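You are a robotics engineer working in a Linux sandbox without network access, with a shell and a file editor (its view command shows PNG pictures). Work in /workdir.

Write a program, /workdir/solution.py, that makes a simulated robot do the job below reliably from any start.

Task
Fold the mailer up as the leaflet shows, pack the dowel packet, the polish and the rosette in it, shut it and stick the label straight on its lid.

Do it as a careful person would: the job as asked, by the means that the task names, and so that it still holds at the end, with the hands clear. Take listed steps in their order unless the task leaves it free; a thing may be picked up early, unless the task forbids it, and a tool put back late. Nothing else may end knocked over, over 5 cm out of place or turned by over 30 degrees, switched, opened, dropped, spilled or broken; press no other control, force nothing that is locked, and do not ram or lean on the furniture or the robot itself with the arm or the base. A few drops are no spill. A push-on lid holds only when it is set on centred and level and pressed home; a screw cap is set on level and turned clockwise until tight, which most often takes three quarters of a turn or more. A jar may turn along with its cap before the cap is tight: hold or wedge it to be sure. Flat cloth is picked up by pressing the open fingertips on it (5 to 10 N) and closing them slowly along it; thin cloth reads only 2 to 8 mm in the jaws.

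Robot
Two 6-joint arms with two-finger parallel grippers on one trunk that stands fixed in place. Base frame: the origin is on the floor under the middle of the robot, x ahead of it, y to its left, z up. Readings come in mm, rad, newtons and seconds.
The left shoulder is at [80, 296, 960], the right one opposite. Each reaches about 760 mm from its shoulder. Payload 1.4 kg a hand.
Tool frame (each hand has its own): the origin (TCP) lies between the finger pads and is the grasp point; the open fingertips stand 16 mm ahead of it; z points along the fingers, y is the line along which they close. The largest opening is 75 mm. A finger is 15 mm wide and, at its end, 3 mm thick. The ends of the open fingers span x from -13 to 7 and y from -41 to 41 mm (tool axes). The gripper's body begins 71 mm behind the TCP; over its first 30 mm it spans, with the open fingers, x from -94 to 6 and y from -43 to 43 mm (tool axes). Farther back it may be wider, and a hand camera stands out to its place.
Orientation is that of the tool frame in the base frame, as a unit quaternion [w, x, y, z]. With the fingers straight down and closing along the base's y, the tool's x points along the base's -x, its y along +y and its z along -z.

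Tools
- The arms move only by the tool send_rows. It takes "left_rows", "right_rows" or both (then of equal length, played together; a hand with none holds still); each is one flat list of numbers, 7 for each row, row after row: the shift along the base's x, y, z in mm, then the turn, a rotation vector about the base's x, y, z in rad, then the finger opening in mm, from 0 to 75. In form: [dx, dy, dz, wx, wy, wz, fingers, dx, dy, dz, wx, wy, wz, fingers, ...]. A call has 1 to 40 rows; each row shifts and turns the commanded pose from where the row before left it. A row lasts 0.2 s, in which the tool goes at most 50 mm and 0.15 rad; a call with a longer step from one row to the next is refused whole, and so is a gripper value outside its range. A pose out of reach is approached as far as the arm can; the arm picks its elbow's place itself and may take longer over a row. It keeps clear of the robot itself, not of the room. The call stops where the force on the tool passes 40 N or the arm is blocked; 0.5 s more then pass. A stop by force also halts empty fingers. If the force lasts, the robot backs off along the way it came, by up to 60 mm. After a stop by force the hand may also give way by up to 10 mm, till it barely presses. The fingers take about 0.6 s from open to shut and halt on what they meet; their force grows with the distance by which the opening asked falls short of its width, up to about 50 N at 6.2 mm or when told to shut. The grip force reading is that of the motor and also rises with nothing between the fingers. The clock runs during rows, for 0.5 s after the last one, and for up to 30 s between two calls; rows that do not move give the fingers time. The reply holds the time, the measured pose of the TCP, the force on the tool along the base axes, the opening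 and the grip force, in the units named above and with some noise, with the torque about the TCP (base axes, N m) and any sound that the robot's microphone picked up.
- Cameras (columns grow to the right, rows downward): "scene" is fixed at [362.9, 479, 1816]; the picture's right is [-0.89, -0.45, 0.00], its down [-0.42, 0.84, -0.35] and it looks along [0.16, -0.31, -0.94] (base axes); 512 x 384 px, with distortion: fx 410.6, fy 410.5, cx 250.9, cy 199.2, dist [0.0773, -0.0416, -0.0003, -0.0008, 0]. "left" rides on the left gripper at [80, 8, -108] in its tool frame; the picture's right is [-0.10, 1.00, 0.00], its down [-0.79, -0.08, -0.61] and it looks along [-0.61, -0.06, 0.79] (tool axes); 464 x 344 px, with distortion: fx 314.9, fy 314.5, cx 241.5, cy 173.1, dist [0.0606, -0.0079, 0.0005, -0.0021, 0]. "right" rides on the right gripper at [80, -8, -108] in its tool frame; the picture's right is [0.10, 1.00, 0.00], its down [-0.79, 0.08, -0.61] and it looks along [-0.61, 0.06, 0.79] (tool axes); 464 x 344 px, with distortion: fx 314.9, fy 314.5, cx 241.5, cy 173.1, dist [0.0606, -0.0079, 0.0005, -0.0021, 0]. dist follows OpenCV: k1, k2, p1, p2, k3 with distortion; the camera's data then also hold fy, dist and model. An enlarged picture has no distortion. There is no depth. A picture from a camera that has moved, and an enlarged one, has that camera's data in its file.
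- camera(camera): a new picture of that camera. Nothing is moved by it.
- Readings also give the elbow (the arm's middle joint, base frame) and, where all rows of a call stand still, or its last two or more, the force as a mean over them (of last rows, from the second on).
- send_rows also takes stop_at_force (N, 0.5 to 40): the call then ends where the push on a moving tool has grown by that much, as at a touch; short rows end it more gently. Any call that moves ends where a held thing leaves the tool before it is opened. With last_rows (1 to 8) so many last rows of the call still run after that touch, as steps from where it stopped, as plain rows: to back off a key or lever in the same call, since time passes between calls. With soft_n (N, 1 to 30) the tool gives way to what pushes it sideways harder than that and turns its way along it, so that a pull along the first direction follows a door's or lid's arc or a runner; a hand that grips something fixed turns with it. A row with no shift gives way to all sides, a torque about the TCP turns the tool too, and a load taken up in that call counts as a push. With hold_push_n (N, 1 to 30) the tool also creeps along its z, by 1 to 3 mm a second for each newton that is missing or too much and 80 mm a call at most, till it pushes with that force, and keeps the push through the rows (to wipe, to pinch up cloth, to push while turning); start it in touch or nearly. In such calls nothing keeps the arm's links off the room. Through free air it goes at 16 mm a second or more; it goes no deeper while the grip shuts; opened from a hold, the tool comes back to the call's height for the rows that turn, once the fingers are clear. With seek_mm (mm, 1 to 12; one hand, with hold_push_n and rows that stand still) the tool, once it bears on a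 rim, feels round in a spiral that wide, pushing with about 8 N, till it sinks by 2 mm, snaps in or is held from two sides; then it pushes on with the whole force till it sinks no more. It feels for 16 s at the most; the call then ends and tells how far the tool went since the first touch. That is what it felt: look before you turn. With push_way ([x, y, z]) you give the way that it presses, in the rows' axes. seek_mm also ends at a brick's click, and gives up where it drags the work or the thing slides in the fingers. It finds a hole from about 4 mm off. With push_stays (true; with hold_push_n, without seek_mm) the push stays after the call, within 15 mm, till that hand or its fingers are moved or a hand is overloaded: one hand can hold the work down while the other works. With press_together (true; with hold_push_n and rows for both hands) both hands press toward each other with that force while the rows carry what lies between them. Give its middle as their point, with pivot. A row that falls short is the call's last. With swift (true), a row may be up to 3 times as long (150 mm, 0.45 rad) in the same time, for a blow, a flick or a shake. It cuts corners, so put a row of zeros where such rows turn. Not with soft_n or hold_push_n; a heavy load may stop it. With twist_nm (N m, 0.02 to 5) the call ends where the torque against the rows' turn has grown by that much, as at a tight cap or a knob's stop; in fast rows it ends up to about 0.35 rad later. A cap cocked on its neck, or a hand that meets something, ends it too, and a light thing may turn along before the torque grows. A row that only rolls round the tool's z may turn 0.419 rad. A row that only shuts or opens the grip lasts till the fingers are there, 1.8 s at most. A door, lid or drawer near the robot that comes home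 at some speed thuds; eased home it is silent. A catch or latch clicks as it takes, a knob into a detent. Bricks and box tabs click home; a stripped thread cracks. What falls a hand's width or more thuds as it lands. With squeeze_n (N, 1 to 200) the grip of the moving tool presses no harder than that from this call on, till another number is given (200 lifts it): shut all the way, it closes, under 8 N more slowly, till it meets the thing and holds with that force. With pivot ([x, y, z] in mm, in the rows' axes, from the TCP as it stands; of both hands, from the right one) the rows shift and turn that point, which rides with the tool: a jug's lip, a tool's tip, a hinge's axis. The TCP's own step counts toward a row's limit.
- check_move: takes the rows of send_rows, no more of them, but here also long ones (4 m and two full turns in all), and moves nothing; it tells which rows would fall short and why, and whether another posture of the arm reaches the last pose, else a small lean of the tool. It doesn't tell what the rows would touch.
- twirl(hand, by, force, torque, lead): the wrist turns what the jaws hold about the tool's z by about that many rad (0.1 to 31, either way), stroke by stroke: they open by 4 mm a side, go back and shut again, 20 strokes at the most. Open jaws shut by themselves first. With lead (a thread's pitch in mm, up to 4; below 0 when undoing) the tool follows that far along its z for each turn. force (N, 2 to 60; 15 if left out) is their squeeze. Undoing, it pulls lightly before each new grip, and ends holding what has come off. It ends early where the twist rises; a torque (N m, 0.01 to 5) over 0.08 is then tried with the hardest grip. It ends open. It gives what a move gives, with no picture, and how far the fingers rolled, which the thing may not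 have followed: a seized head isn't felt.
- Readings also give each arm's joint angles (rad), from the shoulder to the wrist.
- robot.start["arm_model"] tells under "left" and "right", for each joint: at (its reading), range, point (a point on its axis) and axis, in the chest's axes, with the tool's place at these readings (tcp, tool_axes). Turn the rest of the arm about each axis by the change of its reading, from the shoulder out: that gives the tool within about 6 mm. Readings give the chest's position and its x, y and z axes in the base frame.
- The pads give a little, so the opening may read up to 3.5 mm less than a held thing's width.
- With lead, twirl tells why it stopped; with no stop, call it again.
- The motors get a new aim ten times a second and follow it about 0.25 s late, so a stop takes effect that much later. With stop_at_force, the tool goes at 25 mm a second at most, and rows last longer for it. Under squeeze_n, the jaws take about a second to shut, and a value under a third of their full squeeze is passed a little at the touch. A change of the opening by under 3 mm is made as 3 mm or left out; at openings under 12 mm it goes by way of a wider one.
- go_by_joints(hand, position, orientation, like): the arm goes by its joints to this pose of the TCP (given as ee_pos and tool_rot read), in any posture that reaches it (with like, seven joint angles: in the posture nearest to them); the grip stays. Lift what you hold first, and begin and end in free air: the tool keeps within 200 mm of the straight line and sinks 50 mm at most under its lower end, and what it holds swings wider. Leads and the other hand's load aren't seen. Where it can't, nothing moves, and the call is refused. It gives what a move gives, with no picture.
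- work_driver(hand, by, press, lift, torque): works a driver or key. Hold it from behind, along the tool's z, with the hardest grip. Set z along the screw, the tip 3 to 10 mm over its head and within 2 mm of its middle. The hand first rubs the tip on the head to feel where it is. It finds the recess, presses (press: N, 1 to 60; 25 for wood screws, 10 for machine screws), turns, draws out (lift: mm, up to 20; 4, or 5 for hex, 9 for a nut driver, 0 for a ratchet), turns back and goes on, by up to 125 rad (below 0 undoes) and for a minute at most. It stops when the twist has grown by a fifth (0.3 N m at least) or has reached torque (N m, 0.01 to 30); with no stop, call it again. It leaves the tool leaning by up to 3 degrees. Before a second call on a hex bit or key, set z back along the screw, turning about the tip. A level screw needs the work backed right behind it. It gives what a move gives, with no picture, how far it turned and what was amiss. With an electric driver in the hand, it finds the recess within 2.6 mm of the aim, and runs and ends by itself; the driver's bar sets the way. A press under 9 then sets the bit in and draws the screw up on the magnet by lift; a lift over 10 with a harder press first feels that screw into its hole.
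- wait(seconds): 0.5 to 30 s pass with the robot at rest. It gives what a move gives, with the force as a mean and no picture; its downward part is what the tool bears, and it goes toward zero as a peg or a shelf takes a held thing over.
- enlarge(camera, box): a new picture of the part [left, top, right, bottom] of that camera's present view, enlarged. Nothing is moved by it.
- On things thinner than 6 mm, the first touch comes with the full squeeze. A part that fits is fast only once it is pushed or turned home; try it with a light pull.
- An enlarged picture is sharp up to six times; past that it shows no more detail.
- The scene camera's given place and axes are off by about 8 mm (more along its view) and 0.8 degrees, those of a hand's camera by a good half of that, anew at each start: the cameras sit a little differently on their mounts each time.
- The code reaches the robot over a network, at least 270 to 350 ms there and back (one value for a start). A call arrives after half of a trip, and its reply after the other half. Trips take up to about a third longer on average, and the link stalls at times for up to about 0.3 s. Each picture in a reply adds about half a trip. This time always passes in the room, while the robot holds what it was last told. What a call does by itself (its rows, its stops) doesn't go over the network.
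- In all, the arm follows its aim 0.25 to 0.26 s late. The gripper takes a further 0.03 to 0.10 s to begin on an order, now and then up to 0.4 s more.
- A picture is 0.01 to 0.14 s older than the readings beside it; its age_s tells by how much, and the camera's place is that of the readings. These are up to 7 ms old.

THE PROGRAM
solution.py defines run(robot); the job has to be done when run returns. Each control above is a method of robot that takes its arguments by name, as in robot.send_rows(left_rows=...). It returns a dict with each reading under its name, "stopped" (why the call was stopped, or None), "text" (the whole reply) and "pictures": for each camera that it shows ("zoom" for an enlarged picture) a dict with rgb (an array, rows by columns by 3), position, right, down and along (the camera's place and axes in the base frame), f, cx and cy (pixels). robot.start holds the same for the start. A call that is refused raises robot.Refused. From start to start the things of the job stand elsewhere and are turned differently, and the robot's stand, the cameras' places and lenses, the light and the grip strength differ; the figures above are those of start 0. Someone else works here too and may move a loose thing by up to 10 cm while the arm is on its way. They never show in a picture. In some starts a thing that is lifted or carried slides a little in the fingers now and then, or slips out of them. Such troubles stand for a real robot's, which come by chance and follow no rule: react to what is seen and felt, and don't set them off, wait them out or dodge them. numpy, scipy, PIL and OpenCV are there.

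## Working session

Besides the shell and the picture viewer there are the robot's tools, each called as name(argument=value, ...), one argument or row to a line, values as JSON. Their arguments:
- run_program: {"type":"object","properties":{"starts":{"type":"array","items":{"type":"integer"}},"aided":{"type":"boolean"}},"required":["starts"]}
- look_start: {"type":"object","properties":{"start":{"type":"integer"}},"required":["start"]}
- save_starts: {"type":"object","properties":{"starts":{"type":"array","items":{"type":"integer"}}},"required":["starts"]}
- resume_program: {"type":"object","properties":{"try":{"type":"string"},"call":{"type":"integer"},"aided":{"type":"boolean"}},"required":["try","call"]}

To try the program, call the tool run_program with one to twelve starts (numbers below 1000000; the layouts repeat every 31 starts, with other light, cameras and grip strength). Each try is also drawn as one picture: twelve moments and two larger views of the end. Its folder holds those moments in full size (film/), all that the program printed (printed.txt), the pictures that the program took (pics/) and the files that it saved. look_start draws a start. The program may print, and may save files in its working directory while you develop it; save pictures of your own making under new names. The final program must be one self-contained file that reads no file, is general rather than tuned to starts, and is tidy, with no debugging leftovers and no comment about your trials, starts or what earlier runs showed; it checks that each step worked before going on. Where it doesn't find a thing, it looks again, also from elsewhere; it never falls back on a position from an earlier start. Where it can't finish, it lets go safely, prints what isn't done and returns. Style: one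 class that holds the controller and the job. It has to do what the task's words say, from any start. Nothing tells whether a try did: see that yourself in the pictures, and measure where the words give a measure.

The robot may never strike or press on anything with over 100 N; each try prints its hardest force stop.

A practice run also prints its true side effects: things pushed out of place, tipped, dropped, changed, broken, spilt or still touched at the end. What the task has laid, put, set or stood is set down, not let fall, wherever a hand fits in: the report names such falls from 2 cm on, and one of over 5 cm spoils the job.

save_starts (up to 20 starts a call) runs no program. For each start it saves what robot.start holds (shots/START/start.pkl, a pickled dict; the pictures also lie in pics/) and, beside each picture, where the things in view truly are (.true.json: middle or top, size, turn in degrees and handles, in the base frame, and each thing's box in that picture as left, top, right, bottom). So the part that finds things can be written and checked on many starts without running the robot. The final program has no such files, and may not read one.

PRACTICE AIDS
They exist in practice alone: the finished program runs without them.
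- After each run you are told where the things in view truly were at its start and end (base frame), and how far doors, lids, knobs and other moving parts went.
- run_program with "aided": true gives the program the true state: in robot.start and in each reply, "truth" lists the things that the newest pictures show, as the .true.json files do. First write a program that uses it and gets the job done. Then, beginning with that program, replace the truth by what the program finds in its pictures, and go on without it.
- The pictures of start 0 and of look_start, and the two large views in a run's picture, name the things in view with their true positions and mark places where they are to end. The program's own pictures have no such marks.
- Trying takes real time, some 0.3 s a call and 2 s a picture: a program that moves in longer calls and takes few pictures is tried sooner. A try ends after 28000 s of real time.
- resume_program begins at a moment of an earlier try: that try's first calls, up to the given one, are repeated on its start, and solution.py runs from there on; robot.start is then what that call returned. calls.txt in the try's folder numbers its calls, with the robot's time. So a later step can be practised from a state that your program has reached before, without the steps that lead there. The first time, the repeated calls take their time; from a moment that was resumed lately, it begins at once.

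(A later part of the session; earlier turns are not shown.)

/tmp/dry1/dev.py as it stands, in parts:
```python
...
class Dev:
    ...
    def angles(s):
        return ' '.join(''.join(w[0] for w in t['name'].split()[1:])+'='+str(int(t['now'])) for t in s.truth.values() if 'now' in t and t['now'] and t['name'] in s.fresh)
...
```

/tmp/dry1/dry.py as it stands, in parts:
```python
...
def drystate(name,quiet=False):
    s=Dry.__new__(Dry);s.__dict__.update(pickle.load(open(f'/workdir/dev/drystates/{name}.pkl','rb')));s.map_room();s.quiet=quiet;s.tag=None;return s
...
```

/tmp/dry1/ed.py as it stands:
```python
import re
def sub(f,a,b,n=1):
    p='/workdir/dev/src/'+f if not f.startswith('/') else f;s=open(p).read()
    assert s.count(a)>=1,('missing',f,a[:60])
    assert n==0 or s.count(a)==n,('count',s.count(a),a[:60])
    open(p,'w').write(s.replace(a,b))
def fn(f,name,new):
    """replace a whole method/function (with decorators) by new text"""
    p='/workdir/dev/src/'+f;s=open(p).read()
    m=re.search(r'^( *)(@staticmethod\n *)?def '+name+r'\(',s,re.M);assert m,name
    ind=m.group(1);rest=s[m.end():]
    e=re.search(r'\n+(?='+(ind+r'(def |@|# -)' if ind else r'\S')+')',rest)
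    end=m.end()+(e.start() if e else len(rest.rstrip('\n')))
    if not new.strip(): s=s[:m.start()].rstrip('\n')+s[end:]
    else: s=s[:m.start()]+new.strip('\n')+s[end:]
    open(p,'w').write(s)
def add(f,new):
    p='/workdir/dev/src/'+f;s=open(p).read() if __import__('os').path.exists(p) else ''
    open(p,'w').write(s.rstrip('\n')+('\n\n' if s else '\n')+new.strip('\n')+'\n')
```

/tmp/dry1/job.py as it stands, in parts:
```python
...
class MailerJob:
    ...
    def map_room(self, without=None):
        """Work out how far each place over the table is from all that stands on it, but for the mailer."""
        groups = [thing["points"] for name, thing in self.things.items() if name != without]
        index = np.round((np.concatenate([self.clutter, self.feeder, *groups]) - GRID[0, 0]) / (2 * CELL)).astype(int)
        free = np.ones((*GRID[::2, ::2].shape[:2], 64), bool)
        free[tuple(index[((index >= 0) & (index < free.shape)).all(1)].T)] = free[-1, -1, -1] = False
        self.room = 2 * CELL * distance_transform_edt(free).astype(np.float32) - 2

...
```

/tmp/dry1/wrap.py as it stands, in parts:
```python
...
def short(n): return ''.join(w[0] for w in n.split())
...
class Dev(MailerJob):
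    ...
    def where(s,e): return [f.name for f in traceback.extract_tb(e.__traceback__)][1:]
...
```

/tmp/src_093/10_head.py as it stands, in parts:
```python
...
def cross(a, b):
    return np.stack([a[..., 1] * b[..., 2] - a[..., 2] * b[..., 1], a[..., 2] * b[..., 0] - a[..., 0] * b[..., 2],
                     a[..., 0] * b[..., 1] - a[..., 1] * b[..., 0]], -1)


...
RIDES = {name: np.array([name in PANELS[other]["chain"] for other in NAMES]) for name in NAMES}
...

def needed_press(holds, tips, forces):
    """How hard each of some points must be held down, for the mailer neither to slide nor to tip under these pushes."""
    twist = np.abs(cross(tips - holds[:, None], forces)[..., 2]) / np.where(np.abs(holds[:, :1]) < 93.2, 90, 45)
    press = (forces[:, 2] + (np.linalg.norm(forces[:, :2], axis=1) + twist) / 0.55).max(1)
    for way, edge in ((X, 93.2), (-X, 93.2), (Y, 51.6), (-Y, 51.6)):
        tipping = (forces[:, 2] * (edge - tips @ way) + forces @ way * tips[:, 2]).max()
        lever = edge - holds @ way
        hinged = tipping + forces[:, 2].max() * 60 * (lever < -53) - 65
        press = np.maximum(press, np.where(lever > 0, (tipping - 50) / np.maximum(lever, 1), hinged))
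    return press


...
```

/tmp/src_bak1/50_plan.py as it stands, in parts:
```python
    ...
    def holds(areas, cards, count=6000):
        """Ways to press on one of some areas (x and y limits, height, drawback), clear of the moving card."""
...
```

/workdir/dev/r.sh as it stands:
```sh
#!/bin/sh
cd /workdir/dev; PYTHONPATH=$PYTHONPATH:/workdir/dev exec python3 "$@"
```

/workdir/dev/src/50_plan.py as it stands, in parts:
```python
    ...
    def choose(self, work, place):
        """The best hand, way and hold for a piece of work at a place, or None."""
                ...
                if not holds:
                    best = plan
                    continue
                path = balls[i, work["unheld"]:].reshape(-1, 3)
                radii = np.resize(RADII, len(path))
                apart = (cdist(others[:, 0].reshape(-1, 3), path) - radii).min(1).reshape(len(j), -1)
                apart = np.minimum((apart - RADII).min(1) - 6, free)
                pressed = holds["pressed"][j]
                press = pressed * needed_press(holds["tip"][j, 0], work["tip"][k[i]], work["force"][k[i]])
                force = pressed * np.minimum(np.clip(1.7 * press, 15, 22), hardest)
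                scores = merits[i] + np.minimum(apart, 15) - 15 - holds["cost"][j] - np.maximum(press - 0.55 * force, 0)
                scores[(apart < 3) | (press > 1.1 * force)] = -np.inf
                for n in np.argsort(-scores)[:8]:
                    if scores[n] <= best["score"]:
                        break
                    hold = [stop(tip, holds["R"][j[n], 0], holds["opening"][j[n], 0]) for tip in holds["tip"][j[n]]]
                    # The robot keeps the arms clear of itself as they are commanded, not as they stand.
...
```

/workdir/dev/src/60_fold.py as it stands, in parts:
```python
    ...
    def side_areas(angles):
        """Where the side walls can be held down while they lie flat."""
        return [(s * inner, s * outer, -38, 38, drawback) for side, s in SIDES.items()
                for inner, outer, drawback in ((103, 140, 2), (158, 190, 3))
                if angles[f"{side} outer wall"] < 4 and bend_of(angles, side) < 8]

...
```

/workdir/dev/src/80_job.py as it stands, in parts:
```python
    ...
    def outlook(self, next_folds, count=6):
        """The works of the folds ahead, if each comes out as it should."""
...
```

```bash
cd /workdir/dev; cat src/45_inspect.py; grep -n "def fit_edges" -A62 src/30_vision.py
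```

```text
    # ---------------------------------------------------------------- inspecting the folds

    def likeness(self, pics, fit):
        """How well a fit explains the pictures' edges and their card-coloured parts."""
        total, frames = (fit["hit"] - 0.5).sum(), panel_frames(fit["angles"])
        for pic, (eye, R) in zip(pics, fit["cameras"]):
            if "card" not in pic:
                uv = np.argwhere(pic["hidden"][::7, ::7] == 0)[:, ::-1] * 7.0
                _, red, yellow = self.tints(pic)
                card = np.clip(np.minimum(red / 0.08, yellow / 0.12), 0, 1)
                pic["card"] = rays(uv, pic) @ pic["R"], sample(card, uv) - 0.5
            total += 0.6 * pic["card"][1][cast(eye, pic["card"][0] @ R.T, frames)[0] >= 0].sum()
        return total

    def match(self, pics, starts, names):
        """The fit that explains the pictures best; where a panel fits badly, its crease is tried at other angles."""
        def attempt(start, reaches, shift):
            angles, caught = dict(start["angles"]), []
            for side in SIDES:
                angles.update(side_wall(side, angles[f"{side} outer wall"], bend_of(angles, side)))
                if locked(angles, side):
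                    angles.update(side_wall(side, 89, 178), **dict.fromkeys(row_and_ears(side), 89))
                    caught += [*row_and_ears(side), f"{side} inner wall"]
            if len(caught) == 8:
                angles.update({"front wall": 89.5, "back wall": 89.5})
                caught += ["front wall", "back wall"]
                if angles["lid"] > 30 and min(self.best[wing] for wing in LID_FLAPS[1:]) > 78:
                    angles.update(dict.fromkeys(LID_FLAPS[1:], 89))
                    caught += LID_FLAPS[1:]
                if angles["lid"] > 70:
                    angles.update(lid=min(angles["lid"], 91), tuck=180 - min(angles["lid"], 91))
                    caught.append("tuck")
            hinges = {name: 5 if name in names else 2.5 for name in creases if name not in caught and (
                name in names or max(abs(angles[n]) for n in (name, name.replace("inner wall", "wall top"))) > 3)}
            fit = self.fit_edges(pics, reaches, shift, hinges, {**start, "angles": angles})
            return {**fit, "score": self.likeness(pics, fit)}

        creases = [name for name in NAMES[1:] if not name.endswith("top")]
        best = max((attempt(start, (16, 10, 6, 3, 2), (6, 2)) for start in starts), key=lambda fit: fit["score"])
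        for name in creases * 2:
            own, carried = best["hit"][best["panel"] == NAMES.index(name)], best["hit"][RIDES[name][best["panel"]]]
            if all(hits.sum() >= 0.6 * len(hits) - 1 for hits in (own, carried)) and (len(own) > 5 or name not in names):
                continue
            lever = ((RIM[RIDES[name][OWNER]] - PANELS[name]["hinge"]) @ PANELS[name]["out"]).max()
            angles = np.arange(-12 * name.endswith("ear"), 116, np.clip(1100 / lever, 7, 16))
            if name.endswith("inner wall"):
                angles = np.arange(0, 181, 15) - best["angles"][name.replace("inner wall", "wall top")]
            fits = [attempt({**best, "angles": {**best["angles"], name: a}}, (9, 3), (1, 0.3)) for a in angles]
            fit = attempt(max(fits, key=lambda fit: fit["score"]), (9, 5, 3, 2), (3, 1))
            if fit["score"] > best["score"] + 3:
                best = fit
        return attempt(best, (3, 2), (3, 1))

    def viewpoints(self, names):
        """Hands and postures from which these flaps show their angles well, the best first."""
        M, origin = box_frame(self.place)
        frames, groups = panel_frames(self.angles), {True: [], False: []}
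        for name, (R, t) in frames.items():
            rim = PANELS[name]["rim"][::3] @ R.T + t
            groups[bool(set(PANELS[name]["chain"]) & set(names))].append(np.c_[rim, np.tile(R[:, 2], (len(rim), 1))])
        anchor = np.concatenate(groups[False])
        flaps, found = np.concatenate(groups[True] or [anchor]), []
        liking = (0, 1, 1, 0.3) if names else (0, 0.5, 0.9, 1)
        for hand in sorted(SIDES.keys() - self.carried):
            q, eyes, Rs = self.views(hand, origin + M @ flaps[:, :3].mean(0), 40, (250, 430), 2000)
            eyes, Rs = (eyes - origin) @ M, M.T @ Rs
            sights = flaps[:, :3] - eyes[:, None]
            facing = np.abs(dot(unit(sights), flaps[:, 3:]))
            worth = self.in_view(hand, flaps[:, :3], eyes, Rs) * np.interp(facing, (0.2, 0.4, 0.75, 1), liking)
            worth *= np.interp(np.linalg.norm(sights, axis=-1), (250, 500), (1, 0.4))
            worth *= (0.3 + np.minimum(self.in_view(hand, anchor[:, :3], eyes, Rs).mean(1), 0.7))[:, None]
            for i in np.argsort(-worth.mean(1))[:25]:
                clear = cast(eyes[i], sights[i], frames)[1] > 0.96
                found.append(((worth[i] * clear).mean() - 0.03 * np.abs(q[i] - self.aim[hand]).max(), hand, q[i]))
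        return [view[1:] for view in sorted(found, key=lambda view: -view[0])]

    def inspect(self, *outcomes):
        """Find the mailer's place and folds, from above and if need be with a hand's camera; outcomes are guesses."""
        names, tried = list({name for outcome in outcomes for name in outcome if not name.endswith("top")}), []
        starts = [dict(place=self.place, angles={**self.angles, **outcome}) for outcome in (*outcomes, {})]
        self.park(*SIDES)
        pics = [self.zoom(box_frame(self.place)[1] + 30 * Z, 560)]
        fit = max((self.fit_edges(pics, (16, 10, 6, 3, 2), (8, 3), start=start) for start in starts),
                  key=lambda fit: fit["hit"].sum())
        if fit["hit"].mean() < 0.4:
            found = self.find_blank(self.zoom(box_frame(self.place)[1], 900), np.arange(-48, 49, 4) + self.place[2])
            if found is not None:
                starts += [{**start, "place": found} for start in starts]
                pics = [self.zoom(box_frame(found)[1] + 30 * Z, 560)]
        while True:
            fit = self.match(pics, starts, names)
            doubtful = [name for name in names if fit["spread"].get(name, 0) > 2 + 3 * ("inner" in name)
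                        or (fit["angles"][name] < 25 and "inner" not in name or name in LID_FLAPS) and not tried
                        or fit["hit"][RIDES[name][fit["panel"]]].sum() < 0.5 * RIDES[name][fit["panel"]].sum()]
            doubtful += [name for name, angle in starts[-1]["angles"].items()
                         if not tried and name not in names and "top" not in name and abs(fit["angles"][name] - angle) > 20]
            self.note("match", len(pics), fit["hit"].mean() * 100, fit["score"], doubtful)
            if fit["hit"].mean() > 0.5:
                self.place, self.angles = fit["place"], fit["angles"]
                if not doubtful or len(tried) == 2:
                    return
            if len(tried) == 4 or not self.look_over(doubtful, tried):
                if fit["hit"].mean() > 0.5:
                    return
                raise Failure("the mailer cannot be made out")
            pics.append(self.look(tried[-1][0]))
            starts = [fit] + [{**start, "place": self.place} for start in starts[:len(outcomes) + 1]]

    def look_over(self, names, tried):
        """Take a hand's camera to a view of these flaps that is not among those tried."""
        for hand, q in self.viewpoints(names):
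            if not any(hand == other and np.abs(q - done).max() < 0.4 for other, done in tried):
                try:
                    self.park(OTHER[hand])
                    self.travel(hand, q, 75)
                except Failure:
                    continue
                tried.append((hand, q))
                return True
        return False

    def check_unmoved(self):
        """Fail if the scene camera shows the mailer elsewhere than it is thought to be."""
        fit = self.fit_edges([self.zoom(box_frame(self.place)[1] + 30 * Z, 560)], (9, 6, 3, 2), (4, 1.5))
        self.note("unmoved?", fit["hit"].sum(), len(fit["hit"]), fit["place"] - self.place)
        if len(fit["hit"]) > 30 and (fit["hit"].mean() < 0.35 or np.linalg.norm((fit["place"] - self.place) * [1, 1, 2]) > 8):
            raise Failure("the mailer has been moved")

    def refine(self, hand):
        """Till a hand is parked, correct its calibration by how its own camera sees the mailer."""
        pic = self.look(hand)
        fit = self.fit_edges([pic], (14, 9, 6, 4, 3, 2))
        (eye, R), (M, origin), tip = fit["cameras"][0], box_frame(self.place), self.pose(hand)[0]
        error = origin + M @ (eye + R @ ((tip - pic["at"]) @ pic["R"])) - tip
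        self.note("refine", hand, error @ M, fit["hit"].sum(), len(fit["hit"]))
        if fit["hit"].sum() < max(20, 0.4 * len(fit["hit"])) or np.linalg.norm(error) > 9:
            return self.check_unmoved()
        self.fix[hand][6:9] += error
        self.corrected[hand] += error

    def wedged(self, hand, shift, folds):
        """How far the mailer has yielded, and the tuck's angle, as the hand that straddles lid and tuck sees them."""
        pic, tip, M = self.look(hand), self.pose(hand)[0], box_frame(self.place)[0]
        starts = [dict(place=self.place + M @ shift * [1, 1, 0], angles={**self.angles, "lid": folds["lid"] + lid, "tuck": tuck})
                  for lid, tuck in [*product((-12, -6, 0, 6), (80, 92, 102, 112)), *product((-24, -12, 0), (64,))]]
        fit = max((self.fit_edges([pic], (16, 10, 6, 3, 2), (4, 1), {"lid": 6, "tuck": 8}, start) for start in starts),
                  key=lambda fit: (fit["hit"] - 0.5).sum())
        eye, R = fit["cameras"][0]
        seen = self.tip(hand) - eye - R @ ((tip - pic["at"]) @ pic["R"])
        self.note("wedged", seen, fit["angles"]["lid"], fit["angles"]["tuck"], fit["hit"].sum(), len(fit["hit"]), "prop", self.tip(OTHER[hand]))
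        if fit["hit"].mean() < 0.5:
            return shift, folds["tuck"]
        return shift + limited(seen - shift, 8), fit["angles"]["tuck"]
96:    def fit_edges(self, pics, reaches, shift=(0, 0), hinges=None, start=None):
97-        """Fit the mailer's place, some folds and the cameras' poses to pictures, each within its spread."""
98-        hinges, start = hinges or {}, start or dict(place=self.place, angles=self.angles)
99-        n = 3 + len(hinges)
100-        spread = np.r_[shift[0], shift[0], shift[1], list(hinges.values()),
101-                       np.repeat([pic["doubt"] for pic in pics], 3)] + 1e-6
102-        x = np.zeros(len(spread))
103-        x[n:n + len(start.get("mounts", ()))] = start.get("mounts", ())
104-
105-        def state():
106-            M, origin = box_frame(start["place"] + x[:3])
107-            folds = {name: start["angles"][name] + a for name, a in zip(hinges, x[3:])}
108-            return start["place"] + x[:3], {**start["angles"], **folds}, [
109-                ((pic["at"] + pic["R"] @ own[:3] - origin) @ M, M.T @ pic["R"] @ exp(own[3:]))
110-                for pic, own in zip(pics, x[n:].reshape(-1, 6))]
111-
112-        for reach in reaches:
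113-            (place, angles, cameras), rows = state(), []
114-            frames = panel_frames(angles)
115-            for i, (pic, (eye, R)) in enumerate(zip(pics, cameras)):
116-                edges = self.outline(pic, eye, R, frames)
117-                offsets, clear = self.evidence(pic, edges, reach)
118-                j = np.argmax(np.minimum(clear, 3 + clear / 4) * np.exp(-0.5 * (offsets / reach) ** 2), 1)
119-                j = j.clip(1, len(offsets) - 2)
120-                a, b, c = (clear[np.arange(len(j)), j + step] for step in (-1, 0, 1))
121-                offset = offsets[j] + 0.5 * np.clip(0.5 * (a - c) / np.minimum(a - 2 * b + c, -1e-3), -1, 1)
122-                P, d = edges["point"], (edges["point"] - eye) @ R
123-                moves = [*(box_frame(place)[0][:2] @ R), np.radians(cross(Z, P)) @ R]
124-                for name in hinges:
125-                    axes, t = frames[name]
126-                    swing = cross(axes @ PANELS[name]["axis"], P - axes @ PANELS[name]["hinge"] - t)
127-                    moves.append(np.radians(swing) @ R * RIDES[name][edges["panel"], None])
128-                moves += [-axis for axis in (X, Y, Z)] + [-cross(axis, d) for axis in (X, Y, Z)]
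129-                J = np.zeros((len(P), len(x)))
130-                J[:, np.r_[:n, n + 6 * i:n + 6 * i + 6]] = np.stack(
131-                    [dot(pixel(d + 1e-5 * move, pic) - edges["uv"], edges["out"]) / 1e-5 for move in moves], 1)
132-                weight = (b > 1) * np.where(edges["kind"] == SHADE, 0.08, 0.25)
133-                rows.append((J, offset, weight, np.maximum(1.2, 0.8 * pic["f"] / d[:, 2]), edges["panel"], b))
134-            J, offset, weight, leeway, panel, clear = (np.concatenate(part) for part in zip(*rows))
135-            change = np.zeros(len(x))
136-            for _ in range(6):
137-                w = weight / (1 + ((offset - J @ change) / max(0.5, reach / 5)) ** 2) / max(0.5, reach / 3) ** 2
138-                H = J.T @ (J * w[:, None])
139-                change = np.linalg.solve(H + np.diag(spread ** -2), J.T @ (w * offset) - x * spread ** -2)
140-            x += change
141-        place, angles, cameras = state()
142-        return dict(place=place, angles=angles, cameras=cameras, mounts=x[n:], H=H, panel=panel,
143-                    spread=dict(zip(hinges, np.sqrt(np.diag(np.linalg.inv(H + np.diag(spread ** -2))))[3:])),
144-                    hit=np.clip(clear - 0.5, 0, 1) * (np.abs(offset - J @ change) < leeway))
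145-
146-    # ---------------------------------------------------------------- calibration
147-
148-    def sight(self, pic):
149-        """Add a picture of the flat blank to the calibration's data."""
150-        fit = self.fit_edges([{**pic, "doubt": (20, 0.08)}], (30, 20, 12, 8, 5, 3, 2, 2))
151-        if fit["hit"].sum() < max(50, (0.7 if pic["hand"] else 0.4) * len(fit["hit"])):
152-            return False
153-        slack, (eye, R) = np.repeat((0.5, 0.002) if pic["hand"] else (0.1, 1e-4), 3), fit["cameras"][0]
154-        spread = np.linalg.inv(fit["H"][3:, 3:] + np.diag(np.repeat((1e-3, 10.0), 3))) + np.diag(slack ** 2)
155-        self.sightings.append(dict(hand=pic["hand"], q=pic["q"], eye=eye, R=R,
156-                                   weight=np.linalg.cholesky(np.linalg.inv(spread)).T))
157-        return True
158-
```

```bash
cd /workdir/dev; grep -n "def loadstate" -B1 -A22 wrap.py; grep -n "def loadpic" -A16 wrap.py; grep -n "def check" -A22 wrap.py; cat l.sh; ./l.sh 091_start1 149 157 200; for s in 0 1 2 4 5 7 11 13 14 24 28 3 6 8 9; do ./l.sh 091_start$s 0 999 150 2>/dev/null | grep "\] seen" | grep -E " (t|[lr][fb]e|lw|rw)=-?[0-9]+.*\| true" | cut -c1-130 | head -4 | sed "s/^/$s /"; done
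```

```text
101-    return d
102:def loadstate(run,n):
103-    s=Dev.__new__(Dev);s.__dict__.update(pickle.load(open(glob.glob(f'/workdir/runs/{run}*/st_{n}.pkl')[0],'rb')));s.f=sys.stdout;upgrade(s);s.map_room();return s
104-
98:def loadpic(f):
99-    d=pickle.load(open(f[:-4]+'.pic','rb'));d['rgb']=cv2.imread(f[:-4]+'.png')[:,:,::-1].copy();d['hidden']=cv2.imdecode(d['hidden'],0)
100-    rgb=cv2.GaussianBlur(d['rgb'].astype(np.float32),(0,0),.7);d['warmth']=1.25*rgb[...,0]-rgb[...,2];d['light']=100*np.log(rgb.mean(2)+20)
101-    return d
102-def loadstate(run,n):
103-    s=Dev.__new__(Dev);s.__dict__.update(pickle.load(open(glob.glob(f'/workdir/runs/{run}*/st_{n}.pkl')[0],'rb')));s.f=sys.stdout;upgrade(s);s.map_room();return s
104-
94:    def check(s,*outcomes):
95-        t=time.process_time();s.inspect(*outcomes);s.say('seen',s.place,' '.join(f'{short(n)}={a:.0f}' for n,a in s.angles.items() if abs(a)>.5),'| true',s.tang(),s.tplace(),round(time.process_time()-t,1))
96-    def tplace(s):
97-        t=s.truth.get('mailer inside');m=s.truth.get('mailer');return t and (t.get('top') or t.get('centre'),t['yaw']),m and (m['centre'],m['yaw'])
98-def loadpic(f):
99-    d=pickle.load(open(f[:-4]+'.pic','rb'));d['rgb']=cv2.imread(f[:-4]+'.png')[:,:,::-1].copy();d['hidden']=cv2.imdecode(d['hidden'],0)
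100-    rgb=cv2.GaussianBlur(d['rgb'].astype(np.float32),(0,0),.7);d['warmth']=1.25*rgb[...,0]-rgb[...,2];d['light']=100*np.log(rgb.mean(2)+20)
101-    return d
102-def loadstate(run,n):
103-    s=Dev.__new__(Dev);s.__dict__.update(pickle.load(open(glob.glob(f'/workdir/runs/{run}*/st_{n}.pkl')[0],'rb')));s.f=sys.stdout;upgrade(s);s.map_room();return s
104-
#!/bin/sh
# usage: l.sh RUN FROM TO
for f in /workdir/runs/$1*; do
awk -F'[][]' -v a=${2:-0} -v b=${3:-99999} '$2>=a && $2<=b || $2==""' $f/log.txt | sed 's/[rl][bf]e=[0-9]* //g; s/fw=\(89\|90\) //g; s/[lr][wi][tw]=[0-9]* //g; s/[lr]ow=\(89\|90\) //g; s/rerr //; s/, /,/g' | cut -c1-${4:-200}
done
[149] peek row=0 fw=71 low=0 | in ([440.0,223.0,743.0],4.0)
[152] MARK done t 455.2
[154] match 1 87.4 607.0 ['right front ear']
[156] match 2 82.2 907.7 []
[156] seen [452.1,213.8,3.6] fw=40 t=18 | true row=0 fw=37 low=0 (([440.0,223.0,743.0],4.0),([440.0,219.0,741.0],4.0)) 1.4
[156] MARK raise the front wall t 468.7
[156] fold raise the back wall -4.3
[156] plan left (1.5,-52,(45,45),15,-1) -4.3 [-186.6,-31.8,7.5] [-0.1,0.6,-0.8] [-1.0,-0.2,-0.0] 0.0 15.0
  File "/workdir/dev/wrap.py",line 82,in go_on
    s.persist(step);s.mark('STEP '+name)
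    ~~~~~~~~~^^^^^^
  File "/workdir/dev/job.py",line 2595,in persist
    if not step():
           ~~~~^^
  File "/workdir/dev/job.py",line 2451,in fold_once
    self.begin(name)
    ~~~~~~~~~~^^^^^^
  File "/workdir/dev/wrap.py",line 88,in begin
                                          ^^^^^^^^^^^^^^^^^^^^^^^^^^^^^^^^^
TimeoutError: tries raise the back wall

[149] match 2 90.0 823.1 []
[149] seen [407.7,91.8,15.0] fw=4 | true row=0 fw=3 low=0 (([407.0,100.0,743.0],15.0),([408.0,96.0,742.0],15.0)) 0.6
[149] MARK lift the front wall t 457.6
[149] fold lift the front wall 5.9
[149] plan left (4.666666666666666,0.4,-8,1) 5.9 [-59.0,-16.0,3.9] [0.5,0.1,-0.9] [-0.9,-0.1,-0.5] 0.0 15.0
[153] refine right [-0.0,-0.7,-0.6] 142.0 152
[155] hold r tipM [-66.8,-16.4,-2.0] err [-7.8,-0.4,-5.9] 1.7 F [-0.4,0.8,18.1] g 0.0
  File "/workdir/dev/wrap.py",line 82,in go_on
    s.persist(step);s.mark('STEP '+name)
    ~~~~~~~~~^^^^^^
  File "/workdir/dev/job.py",line 2595,in persist
    if not step():
           ~~~~^^
  File "/workdir/dev/job.py",line 2452,in fold_once
    self.carry_out(plan,action)
    ~~~~~~~~~~~~~~^^^^^^^^^^^^^^
  File "/workdir/dev/job.py",line 2287,in carry_out
    ~~~~~~~~~~~^^^^^^^^^^^^^^^^^^^
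  File "/workdir/dev/job.py",line 2037,in let_go
    ~~~~~~~~~^^^^^^^^^^^^^^^^^^^^^^^^^^^^^^^^^^^^^^^^^^^^^^^^^^^^^^^^^^^^^^^^^^^^
  File "/workdir/dev/job.py",line 706,in move
  File "/workdir/dev/job.py",line 617,in play
    reply = self.call("send_rows",**{hand + "_rows": rows},**options)
  File "/workdir/dev/wrap.py",line 38,in call
                                           ^^^^^^^^^^^^^^^^^^^^^^^^^
TimeoutError: cap

[151] refine right [-0.5,-1.6,-0.1] 126.4 137
[156] STOPPED stopped in row 11 (right hand): the arm was blocked (hand on something outside); the commanded pose is now the measured one
[157] FAILURE the right hand cannot hold the mailer down ['fold_once','carry_out','take_hold']
  File "/workdir/dev/wrap.py",line 82,in go_on
    s.persist(step);s.mark('STEP '+name)
    ~~~~~~~~~^^^^^^
  File "/workdir/dev/job.py",line 2595,in persist
    if not step():
           ~~~~^^
  File "/workdir/dev/job.py",line 2451,in fold_once
    self.begin(name)
    ~~~~~~~~~~^^^^^^
  File "/workdir/dev/wrap.py",line 88,in begin
                                          ^^^^^^^^^^^^^^^^^^^^^^^^^^^^^^^^^
TimeoutError: tries lift the lid

[150] touch l tipM [-3.6,-104.7,-1.6] err [-3.6,0.3,-1.6] 0.7 F [-0.8,1.0,8.2] g 0.0
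[151] spread l tipM [-11.1,-103.1,-1.1] err [-11.1,1.9,0.5] 2.2 F [-1.1,-1.6,8.9] g 14.0
[153] taken l tipM [-3.3,-105.9,1.4] err [-3.3,-0.9,-1.5] 0.6 F [0.1,-0.1,-1.0] g 14.5
[154] slid l tipM [-2.0,-105.5,2.8] err [-2.0,-0.5,-0.1] 0.2 F [-1.1,0.2,0.7] g 18.2
  File "/workdir/dev/wrap.py",line 82,in go_on
    s.persist(step);s.mark('STEP '+name)
    ~~~~~~~~~^^^^^^
  File "/workdir/dev/job.py",line 2595,in persist
    if not step():
           ~~~~^^
  File "/workdir/dev/job.py",line 2451,in fold_once
    self.begin(name)
    ~~~~~~~~~~^^^^^^
  File "/workdir/dev/wrap.py",line 88,in begin
                                          ^^^^^^^^^^^^^^^^^^^^^^^^^^^^^^^^^
TimeoutError: tries lift the front wall

1 [72] seen [453.6,207.9,3.6] t=19 riw=-1 | true bw=0 l=0 (([441.0,217.0,743.0],4.0),([441.0,213.0,742.0],4.0)) 0.7
1 [156] seen [452.1,213.8,3.6] fw=40 t=18 | true row=0 fw=37 low=0 (([440.0,223.0,743.0],4.0),([440.0,219.0,741.0],4.0)) 1.4
1 [188] seen [453.7,208.1,1.8] fw=40 t=19 | true rw=0 lw=0 (([441.0,218.0,743.0],2.0),([441.0,214.0,742.0],2.0)) 1.7
1 [220] seen [454.5,205.6,0.9] fw=40 t=18 | true rw=0 lw=0 (([442.0,215.0,743.0],1.0),([442.0,211.0,742.0],1.0)) 1.6
2 [193] seen [492.1,93.0,-7.1] fw=40 bw=41 l=24 t=22 rbe=-10 lw=47 rw=118 | true low=0 lw=0 bw=11 l=64 t=0 (([503.0,92.0,743.0],-7.0
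2 [227] seen [492.2,92.9,-7.1] fw=40 bw=13 l=60 lbe=-1 rbe=-2 | true lw=0 bw=10 l=61 fw=39 t=0 (([503.0,93.0,743.0],-7.0),([502.0,89
2 [253] seen [492.5,92.8,-7.2] fw=40 bw=9 l=60 lbe=-1 rbe=-2 | true lw=0 bw=6 l=61 t=0 rw=-1 (([503.0,92.0,743.0],-7.0),([503.0,88.0
2 [283] seen [492.7,93.0,-7.2] fw=40 bw=4 l=63 lbe=-1 rbe=-2 | true lw=0 bw=5 l=61 t=0 rw=-1 (([503.0,92.0,743.0],-7.0),([503.0,88.0
11 [271] seen [503.8,33.8,8.7] fw=39 bw=84 l=16 lbe=-5 rbe=-6 | true  (([504.0,43.0,743.0],9.0),([505.0,39.0,742.0],9.0)) 2.0
11 [307] seen [503.6,35.0,9.0] fw=85 bw=84 l=16 lbe=-5 rbe=-6 | true  (([504.0,44.0,743.0],9.0),([505.0,40.0,742.0],9.0)) 1.2
11 [324] seen [346.3,183.1,91.9] fw=85 bw=80 l=15 lbe=-3 rbe=-6 | true rfe=-2 rbe=-6 rw=0 l=15 t=1 (([341.0,187.0,743.0],92.0),([345.
11 [348] seen [346.3,183.0,91.9] fw=85 bw=60 l=22 rbe=-4 | true rfe=-2 rbe=-6 rw=0 l=15 t=1 (([341.0,187.0,743.0],92.0),([345.0,188.0
14 [145] seen [453.8,282.2,-48.9] t=12 | true fw=0 low=0 lw=0 (([456.0,285.0,743.0],-49.0),([453.0,282.0,742.0],-49.0)) 0.5
14 [160] seen [466.7,281.9,-47.8] t=12 | true low=0 lw=0 (([469.0,285.0,743.0],-47.0),([466.0,282.0,742.0],-47.0)) 0.3
14 [178] seen [481.1,268.9,-44.0] t=10 | true low=0 lw=0 (([483.0,272.0,743.0],-44.0),([481.0,269.0,742.0],-44.0)) 0.3
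14 [195] seen [481.8,269.9,-43.7] t=10 | true low=0 lw=0 (([484.0,273.0,743.0],-43.0),([482.0,270.0,742.0],-43.0)) 0.3
6 [72] seen [495.1,205.8,-34.4] t=13 | true lw=0 (([496.0,213.0,743.0],-34.0),([494.0,210.0,742.0],-34.0)) 0.5
6 [88] seen [515.3,152.9,-1.6] t=7 | true lw=0 (([516.0,160.0,743.0],-1.0),([516.0,156.0,742.0],-1.0)) 1.7
```

```bash
cd /workdir/dev; cat > /tmp/p1.py <<'E'
from ed import *
sub('10_head.py','''def needed_press(holds, tips, forces):
    """How hard each of some points must be held down, for the mailer neither to slide nor to tip under these pushes."""
    twist = np.abs(cross(tips - holds[:, None], forces)[..., 2]) / np.where(np.abs(holds[:, :1]) < 93.2, 90, 45)
''','''def needed_press(holds, openings, tips, forces):
    """How hard each of some points must be held down, for the mailer neither to slide nor to tip under these pushes.

    The nearer a point is to a corner of its panel, the more easily the mailer turns round it."""
    radius = 0.8 * ((93.2, 51.6) - np.abs(holds[:, :2])).max(1) + openings / 4 + 3
    twist = np.abs(cross(tips - holds[:, None], forces)[..., 2]) / np.maximum(radius, 1)[:, None]
''')
sub('50_plan.py','''needed_press(holds["tip"][j, 0], work["tip"][k[i]], work["force"][k[i]])''','''needed_press(holds["tip"][j, 0], holds["opening"][j, 0], work["tip"][k[i]], work["force"][k[i]])''')
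sub('60_fold.py','''((103, 140, 2), (158, 190, 3))''','''((105, 136, 2), (162, 190, 3))''')
sub('45_inspect.py','''            if fit["score"] > best["score"] + 3:
''','''            # From some sides a flat flap looks just like one that is slightly raised.
            untouched = name not in names and RIDES[name].sum() == 1 and 5 < fit["angles"][name] < 35
            if fit["score"] > best["score"] + 3 and not untouched:
''')
E
python3 /tmp/p1.py; sed -i 's/needed_press(holds\[.tip.\]\[j,0\],/needed_press(holds["tip"][j,0],holds["opening"][j,0],/' off.py; sh build.sh; cat /tmp/dry1/out.txt; cat ../solution.py; sed -n 60,93p wrap.py
```

```text
4  @1[358, 164, -51]  ltfw:l -7  rtfw:r 9  ltl:l 12import os
os.environ['OMP_NUM_THREADS']=os.environ['OPENBLAS_NUM_THREADS']='1'
import sys; sys.path.insert(0,'/workdir/dev')
from wrap import *
def run(robot):
    cv2.setNumThreads(1)
    b=Dev(robot,('091_start3',56));b.tries.clear();b.now=robot.start
    b.stop_before=('raise the front wall',)
    b.go_on(1,2,cap=330,most=3)
        return ' '.join(short(pname(t))+'='+str(int(t['now'])) for t in s.truth.values() if t.get('now') and t['name'] in s.fresh)
    def take_truth(s):
        for t in s.truth.values():
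            if 'now' in t and pname(t) in s.angles and t['name'] in s.fresh: s.angles[pname(t)]=float(t['now'])
    def st(s,h,tag=''):
        p,R=s.pose(h);g,G=s.goal(h);M,o=box_frame(s.place)
        s.say(tag,h[0],'tipM',(p-o)@M,'err',(p-g)@M,'rerr',np.degrees(np.linalg.norm(log(R@G.T))),'F',s.force(h)@M,'g',s.width(h))
    def tq(s,h,tag=''):
        q=s.joints(h);p,R,pts,ax=s.forward(h,q);J=np.vstack([cross(ax,p-pts).T/1000,ax.T]);t=-J.T@np.r_[s.force(h),s.now[h+'_moment']];lag=s.command[h]-q
        s.say(tag,h[0],'lag',np.degrees(lag),'tq',np.round(t,2).tolist(),'K',(t/lag).round().tolist(),'F',s.force(h))
    def W(s,p,R=None,g=None,F=None):
        M,o=box_frame(s.place)
        return (None if p is None else o+M@vec(*p),None if R is None else M@R,g,None if F is None else M@vec(*F))
    def snap(s,name='',p=(0,0,20),w=420):
        pic=s.zoom(s.W(p)[0],w);t=s.truth.get('mailer inside');s.say(name,s.tang(),'| in',t and (t.get('top'),t['yaw']));return pic
    def closeup(s,h):
        if getattr(s,'peeking',1): s.look(h,(170,110,310,215))
    def where(s,e): return [f.name for f in traceback.extract_tb(e.__traceback__)][1:]
    def go_on(s,first,last=99,cap=1e9,most=9):
        s.cap=s.now['time']+cap;s.most=most
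        try:
            for name,step in list(s.steps().items())[first:last]:
                s.persist(step);s.mark('STEP '+name)
            s.park(*SIDES)
        except Exception: s.say(traceback.format_exc())
    def begin(s,name):
        super().begin(name)
        if name in getattr(s,'stop_before',()): raise TimeoutError('stop before '+name)
        if s.tries[name]>getattr(s,'most',9): raise TimeoutError('tries '+name)
        s.watching=name in getattr(s,'watched',())
    def watch(s):
        if getattr(s,'watching',0): s.peek('')
    def peek(s,tag='peek'):
        if getattr(s,'peeking',1): s.snap(tag,w=520,p=(0,30,30))
```

```bash
cd /workdir; sed -i "s/b.stop_before=.*/b.stop_before=('lift the lid',)/; s/cap=330/cap=400/" solution.py
```

```text
(no output)
```

resume_program(
  try="091_start3",
  call=56,
  aided=true,
)

```text
start 3: the program ran to its end; ended at 369 s after 49 calls; force stops 0; side effects: none; picture: runs/094_start3/film.png
truly, at the start (base frame, mm): mailer middle [510.0, 268.0, 741.0], turned -115.0 degrees; dowel packet middle [416.0, -77.0, 750.0], turned 24.0 degrees; mailer inside top [514.0, 266.0, 743.0], turned -115.0 degrees; polish middle [312.0, -64.0, 749.0], turned 60.0 degrees; rosette middle [365.0, -210.0, 749.0], turned 78.0 degrees; label middle [520.0, 20.0, 815.0], turned -115.0 degrees; mailer right front ear middle [393.0, 199.0, 741.0], turned to -0.0 degrees (shut 90.0, open 0.0); mailer right wall top middle [446.0, 132.0, 741.0], turned to -0.0 degrees (shut 90.0, open 0.0); mailer right outer wall middle [459.0, 159.0, 741.0], turned to -0.0 degrees (shut 90.0, open 0.0); mailer right inner wall middle [434.0, 106.0, 741.0], turned to 0.0 degrees (shut 90.0, open 0.0); mailer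 front wall middle [440.0, 301.0, 741.0], turned to 0.0 degrees (shut 90.0, open 0.0); mailer right back ear middle [531.0, 134.0, 741.0], turned to 0.0 degrees (shut 90.0, open 0.0); mailer back wall middle [581.0, 235.0, 741.0], turned to -0.0 degrees (shut 90.0, open 0.0); mailer left front ear middle [489.0, 402.0, 741.0], turned to -0.0 degrees (shut 90.0, open 0.0); label feeder middle [559.0, 2.0, 777.0], turned -115.0 degrees; mailer right lid wing middle [607.0, 110.0, 741.0], turned to 0.0 degrees (shut 90.0, open 0.0)
truly, at the end (base frame, mm): mailer middle [455.0, 237.0, 742.0], turned 19.0 degrees; dowel packet middle [416.0, -77.0, 750.0], turned 24.0 degrees; mailer inside top [454.0, 241.0, 743.0], turned 19.0 degrees; polish middle [312.0, -64.0, 749.0], turned 60.0 degrees; rosette middle [365.0, -210.0, 749.0], turned 78.0 degrees; label middle [520.0, 20.0, 815.0], turned -115.0 degrees; mailer tuck flap middle [382.0, 452.0, 742.0], turned to -0.0 degrees (shut 90.0, open 0.0); mailer left lid wing middle [309.0, 351.0, 742.0], turned to 0.0 degrees (shut 90.0, open 0.0); mailer lid middle [405.0, 383.0, 742.0], turned to 0.1 degrees (shut 90.0, open 0.0); hinge packet middle [455.0, 685.0, 749.0], turned -98.0 degrees; mailer left back ear middle [324.0, 273.0, 742.0], turned to 0.3 degrees (shut 90.0, open 0.0); glide packet middle [500.0, 590.0, 750.0], turned -86.0 degrees; mailer back wall middle [430.0, 311.0, 741.0], turned to -0.0 degrees (shut 90.0, open 0.0); mailer right lid wing middle [501.0, 417.0, 742.0], turned to -0.0 degrees (shut 90.0, open 0.0)
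truly, parts that move: mailer right front ear turns from 90 (shut) to 0 (open) degrees: -0 at the start, -0 to -0 on the way, 0 at the end; mailer right wall top turns from 90 (shut) to 0 (open) degrees: -0 at the start, -0 to 0.1 on the way, 0.1 at the end; mailer right outer wall turns from 90 (shut) to 0 (open) degrees: -0 at the start, -0.1 to -0 on the way, 0 at the end; mailer right inner wall turns from 90 (shut) to 0 (open) degrees: 0 at the start, 0 to 0.1 on the way, 0.1 at the end; mailer front wall turns from 90 (shut) to 0 (open) degrees: 0 at the start, -0.1 to 0 on the way, 0 at the end; mailer right back ear turns from 90 (shut) to 0 (open) degrees: 0 at the start, 0 to 0 on the way, 0 at the end; mailer back wall turns from 90 (shut) to 0 (open) degrees: -0 at the start, -0 to -0 on the way, -0 at the end; mailer left front ear turns from 90 (shut) to 0 (open) degrees: -0 at the start, -0 to -0 on the way, -0 at the end
```

```bash
cd /workdir/dev; ./l.sh 094 0 999 190; cat /tmp/dry1/out.txt
```

```text
[56] fold lift the front wall None
[57] best 266.9 6 120
[57] target [456.6,231.8,19.7] ('left',20,array([456.60213597,231.76954712, 19.66489468]))
[59] refine left [-0.2,0.0,-0.8] 76.4 84
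[65] touch l tipM [49.1,2.3,6.5] err [2.9,2.3,-1.5] 0.5 F [-0.7,1.8,8.0] g 59.6
[66] rubbed l tipM [63.5,3.5,6.0] err [4.9,3.5,-0.5] 1.3 F [-0.9,1.2,0.0] g 60.0
[67] rubbed l tipM [55.6,2.2,3.0] err [8.9,-0.8,-3.4] 1.9 F [3.2,-2.5,3.5] g 60.0
[69] slid l tipM [57.6,4.0,3.5] err [2.4,4.0,0.5] 1.0 F [0.1,1.9,1.0] g 60.0
[70] slid l tipM [58.3,-0.9,3.7] err [3.1,-0.9,0.7] 0.7 F [-0.4,-3.5,1.5] g 60.0
[71] slid l tipM [57.5,-2.7,4.2] err [2.3,-2.8,1.1] 0.8 F [-2.5,-0.2,1.8] g 60.0
[72] slid l tipM [56.8,-4.6,3.3] err [1.6,-4.6,0.2] 1.3 F [2.5,-0.2,1.7] g 60.0
[73] slid l tipM [55.0,-0.4,4.4] err [-0.2,-0.4,1.3] 0.3 F [-3.1,2.7,3.0] g 60.0
[77] match 1 85.9 604.1 []
[77] seen [462.3,232.2,18.9]  | true l=0 (([455.0,242.0,743.0],19.0),([456.0,238.0,742.0],19.0)) 0.3
[77] MARK relocated t 231.5
[77] fold lift the front wall -11.8
[77] plan left (8.75,<function MailerJob.notch_way at 0x7f8692794680>,0.45,-16) -11.8 [-12.0,-25.2,5.3] [0.8,0.1,-0.5] [-0.5,0.1,-0.8] 0.0 12.3
[80] refine right [-0.5,-0.4,-0.2] 83.3 92
[82] STOPPED stopped in row 9 (right hand): the arm was blocked; the commanded pose is now the measured one
[83] FAILURE the right hand cannot hold the mailer down ['fold_once','carry_out','take_hold']
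[86] match 1 85.2 602.6 []
[86] seen [462.0,231.8,18.8]  | true l=0 (([454.0,242.0,743.0],19.0),([456.0,238.0,742.0],19.0)) 0.4
[86] fold lift the front wall -11.6
[86] plan left (8.75,<function MailerJob.notch_way at 0x7f8692794680>,0.45,-16) -11.6 [-12.0,-25.2,5.3] [0.8,0.1,-0.5] [-0.5,0.1,-0.8] 0.0 12.4
[89] refine right [-0.4,-0.3,-0.3] 85.7 95
[91] STOPPED stopped in row 8 (right hand): the arm was blocked; the commanded pose is now the measured one
[92] FAILURE the right hand cannot hold the mailer down ['fold_once','carry_out','take_hold']
[95] match 1 85.4 604.4 []
[95] seen [461.8,231.2,18.7]  | true l=0 (([454.0,241.0,743.0],19.0),([455.0,237.0,742.0],19.0)) 0.3
[95] fold lift the front wall -14.3
[96] best 278.8 6 120
[96] target [461.8,231.2,18.7] None
[96] MARK relocated t 300.1
[96] fold lift the front wall -9.6
[96] plan left (9.5,<function MailerJob.notch_way at 0x7f8692794680>,0.3,-16) -9.6 [-12.0,-25.2,5.3] [0.8,0.1,-0.5] [-0.5,0.1,-0.8] 0.0 12.4
[99] refine right [-0.6,-0.6,-0.8] 85.7 94
[101] STOPPED stopped in row 9 (right hand): the arm was blocked; the commanded pose is now the measured one
[102] FAILURE the right hand cannot hold the mailer down ['fold_once','carry_out','take_hold']
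[105] match 1 86.0 606.8 []
[105] seen [461.8,231.1,18.7]  | true l=0 (([454.0,241.0,743.0],19.0),([455.0,237.0,742.0],19.0)) 0.4
[105] fold lift the front wall -9.0
[105] Traceback (most recent call last):
  File "/workdir/dev/wrap.py",line 82,in go_on
    s.persist(step);s.mark('STEP '+name)
    ~~~~~~~~~^^^^^^
  File "/workdir/dev/job.py",line 2635,in persist
    if not step():
           ~~~~^^
  File "/workdir/dev/job.py",line 2488,in fold_once
    self.begin(name)
    ~~~~~~~~~~^^^^^^
  File "/workdir/dev/wrap.py",line 88,in begin
                                          ^^^^^^^^^^^^^^^^^^^^^^^^^^^^^^^^^
TimeoutError: tries lift the front wall

4  @1[358, 164, -51]  ltfw:l -7  rtfw:r 9  ltl:l 12 FAIL there is no place at which the hands reach the mailer ['fold_once', 'relocate']  | 215s cpu 56
29  @1[355, 272, -119]  ltfw:l -5 @1[355, 227, -51]  rtfw:r 2  ltl:l 11 @1[415, 227, -216]  rtbw:r -5 FAIL there is no place at which the hands reach the mailer ['fold_once', 'relocate']  | 348s cpu 89
30  @1[448, 201, -3]  ltfw:l -2  rtfw:r 14  ltl:l 11  rtbw:l -6  rtfw:r -1 @1[358, 216, 102]  titlbe:r 7  titlfe:r 12  titrbe:l 9  titrfe:l 12  stbwu:r 13  stfwu:l 6  ltlow:r 11  ltrow:l -1  ctrow:l -2 @1[403, 201, 275]  ctlow:l 9  rtlow:l 8  rtrow:r 11 <futt> <ptdp> <ptp> <ptr>  ftt:l 12  ftlw:l 12  ftrw:r 13  ptti:l 5 <stm> <ttl> <liotl>  :r 15 <pio>
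```

```bash
cd /workdir/dev; pkill -f dry.py; ls ../runs/094_start3 | head -30 | tr '\n' ' '; grep -n "^8[12]\b\|^ *8[12][ :.]" ../runs/094_start3/calls.txt | cut -c1-600; cat > /tmp/m.py <<'E'
from dry import *
def cell(p): return '  .  ' if not p else f"{p['hand'][0]}{p['score']:3.0f} "
b=drystate('4_fail');print(b.place,{short(k):round(v) for k,v in b.angles.items() if v});ws=b.outlook(b.next_folds,2)
b.feeder=np.zeros((0,3));b.clutter=b.feeder;b.things={};b.map_room()
print([len(w['holds']['tip']) for w in ws])
for yaw in range(-180,180,30):
    print('yaw',yaw)
    for x in (350,420,490):
        print('  ',x,'|'.join(''.join(cell(b.choose(w,vec(x,y,yaw))) for y in range(-60,301,90)) for w in ws),flush=True)
E
time ./r.sh /tmp/m.py
```

```text
calls.txt film film.png log.txt p0057s.pic p0057s.png p0059l.pic p0059l.png p0068l.pic p0068l.png p0077s.pic p0077s.png p0080r.pic p0080r.png p0086s.pic p0086s.png p0089r.pic p0089r.png p0095s.pic p0095s.png p0096s.pic p0096s.png p0099r.pic p0099r.png p0105s.pic p0105s.png pics printed.txt solution.py st_77.pkl 81:81 248.9 s send_rows
82:82 252.0 s send_rows
[357.77574967 163.63442587 -51.35864836] {'fw': 47, 'l': 7}
[1137, 1400]
yaw -180
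   350 r -1 r  2 r  7 r  5 r -2 |l -7   .    .    .    .  
   420   .    .  r -7 r -8   .  |  .    .    .    .    .  
   490 r  8 r  9 r  8 r  7   .  |l  3 l  4 l  0 l -2   .  
yaw -150
   350 r  7 r  7 r  7 r  6 r  1 |r-12   .    .    .    .  
   420 r -3 r  0 r  2 r -1   .  |  .  l -5 l -5 l -8   .  
   490   .    .    .    .    .  |l  5 l  2 l  1 l -3 l  2 
yaw -120
   350   .    .    .    .    .  |  .    .    .    .    .  
   420   .    .    .    .    .  |r  5 r  2   .    .    .  
   490   .    .    .    .    .  |l  7 l  7 l  7 l  5 l  4 
yaw -90
   350   .    .    .    .    .  |  .    .    .    .    .  
   420   .    .    .    .    .  |  .    .    .    .    .  
   490   .    .    .    .    .  |r  6 l  7 l  7 l  6 l  1 
yaw -60
   350   .    .    .    .    .  |  .    .    .    .    .  
   420   .    .    .    .    .  |l -1 l  3 l  4 l -1 r -6 
   490   .    .    .    .    .  |r  7 r  7 r  6 r  3   .  
yaw -30
   350 l  7 l  7 l  4 l-21   .  |  .    .  r -2 r -2 r -2 
   420 l  2 l -3   .    .    .  |r -5 r -9 r  1 r  1 r  3 
   490 l -5   .    .    .    .  |r  3 r  2 r  6 r  6   .  
yaw 0
   350 l  5 l  5   .    .    .  |  .  r -7 r  2 r  2 r  0 
   420   .    .    .    .    .  |  .    .    .    .    .  
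   490 l  8 l  8 l  6 l -1 l-16 |r  5 r  5 r  1 r -0 r -8 
yaw 30
   350   .    .    .    .    .  |r  3 r  4 r  1 r  4 r  0 
   420 l -4 l-11 l-11   .    .  |r-10 r -4 r -2 r  0   .  
   490 l  8 l  8 l  8 l  8 l  7 |r  4 r  5 r  6 r -6 r-11 
yaw 60
   350   .    .    .    .    .  |r  0 r  0   .    .    .  
   420   .    .    .    .    .  |  .  r-13 r-21   .    .  
   490   .    .    .    .    .  |  .    .    .    .    .  
yaw 90
   350   .    .    .    .    .  |  .    .    .    .    .  
   420   .    .    .    .    .  |  .    .    .    .    .  
   490   .    .    .    .    .  |  .    .    .    .    .  
yaw 120
   350   .    .    .    .    .  |l  1 l  1 l  1   .    .  
   420   .    .    .    .    .  |l -3   .    .    .    .  
   490   .    .    .    .    .  |  .    .    .    .    .  
yaw 150
   350   .    .    .    .    .  |l  6 l  6 l  6 l -7   .  
   420   .    .  r-10 r -0   .  |l-14 l -4   .    .    .  
   490 r  8 r  8 r  8 r  8   .  |l -1 l  2 l-13   .    .  
real	0m54.767s
user	0m51.319s
sys	0m3.831s
```

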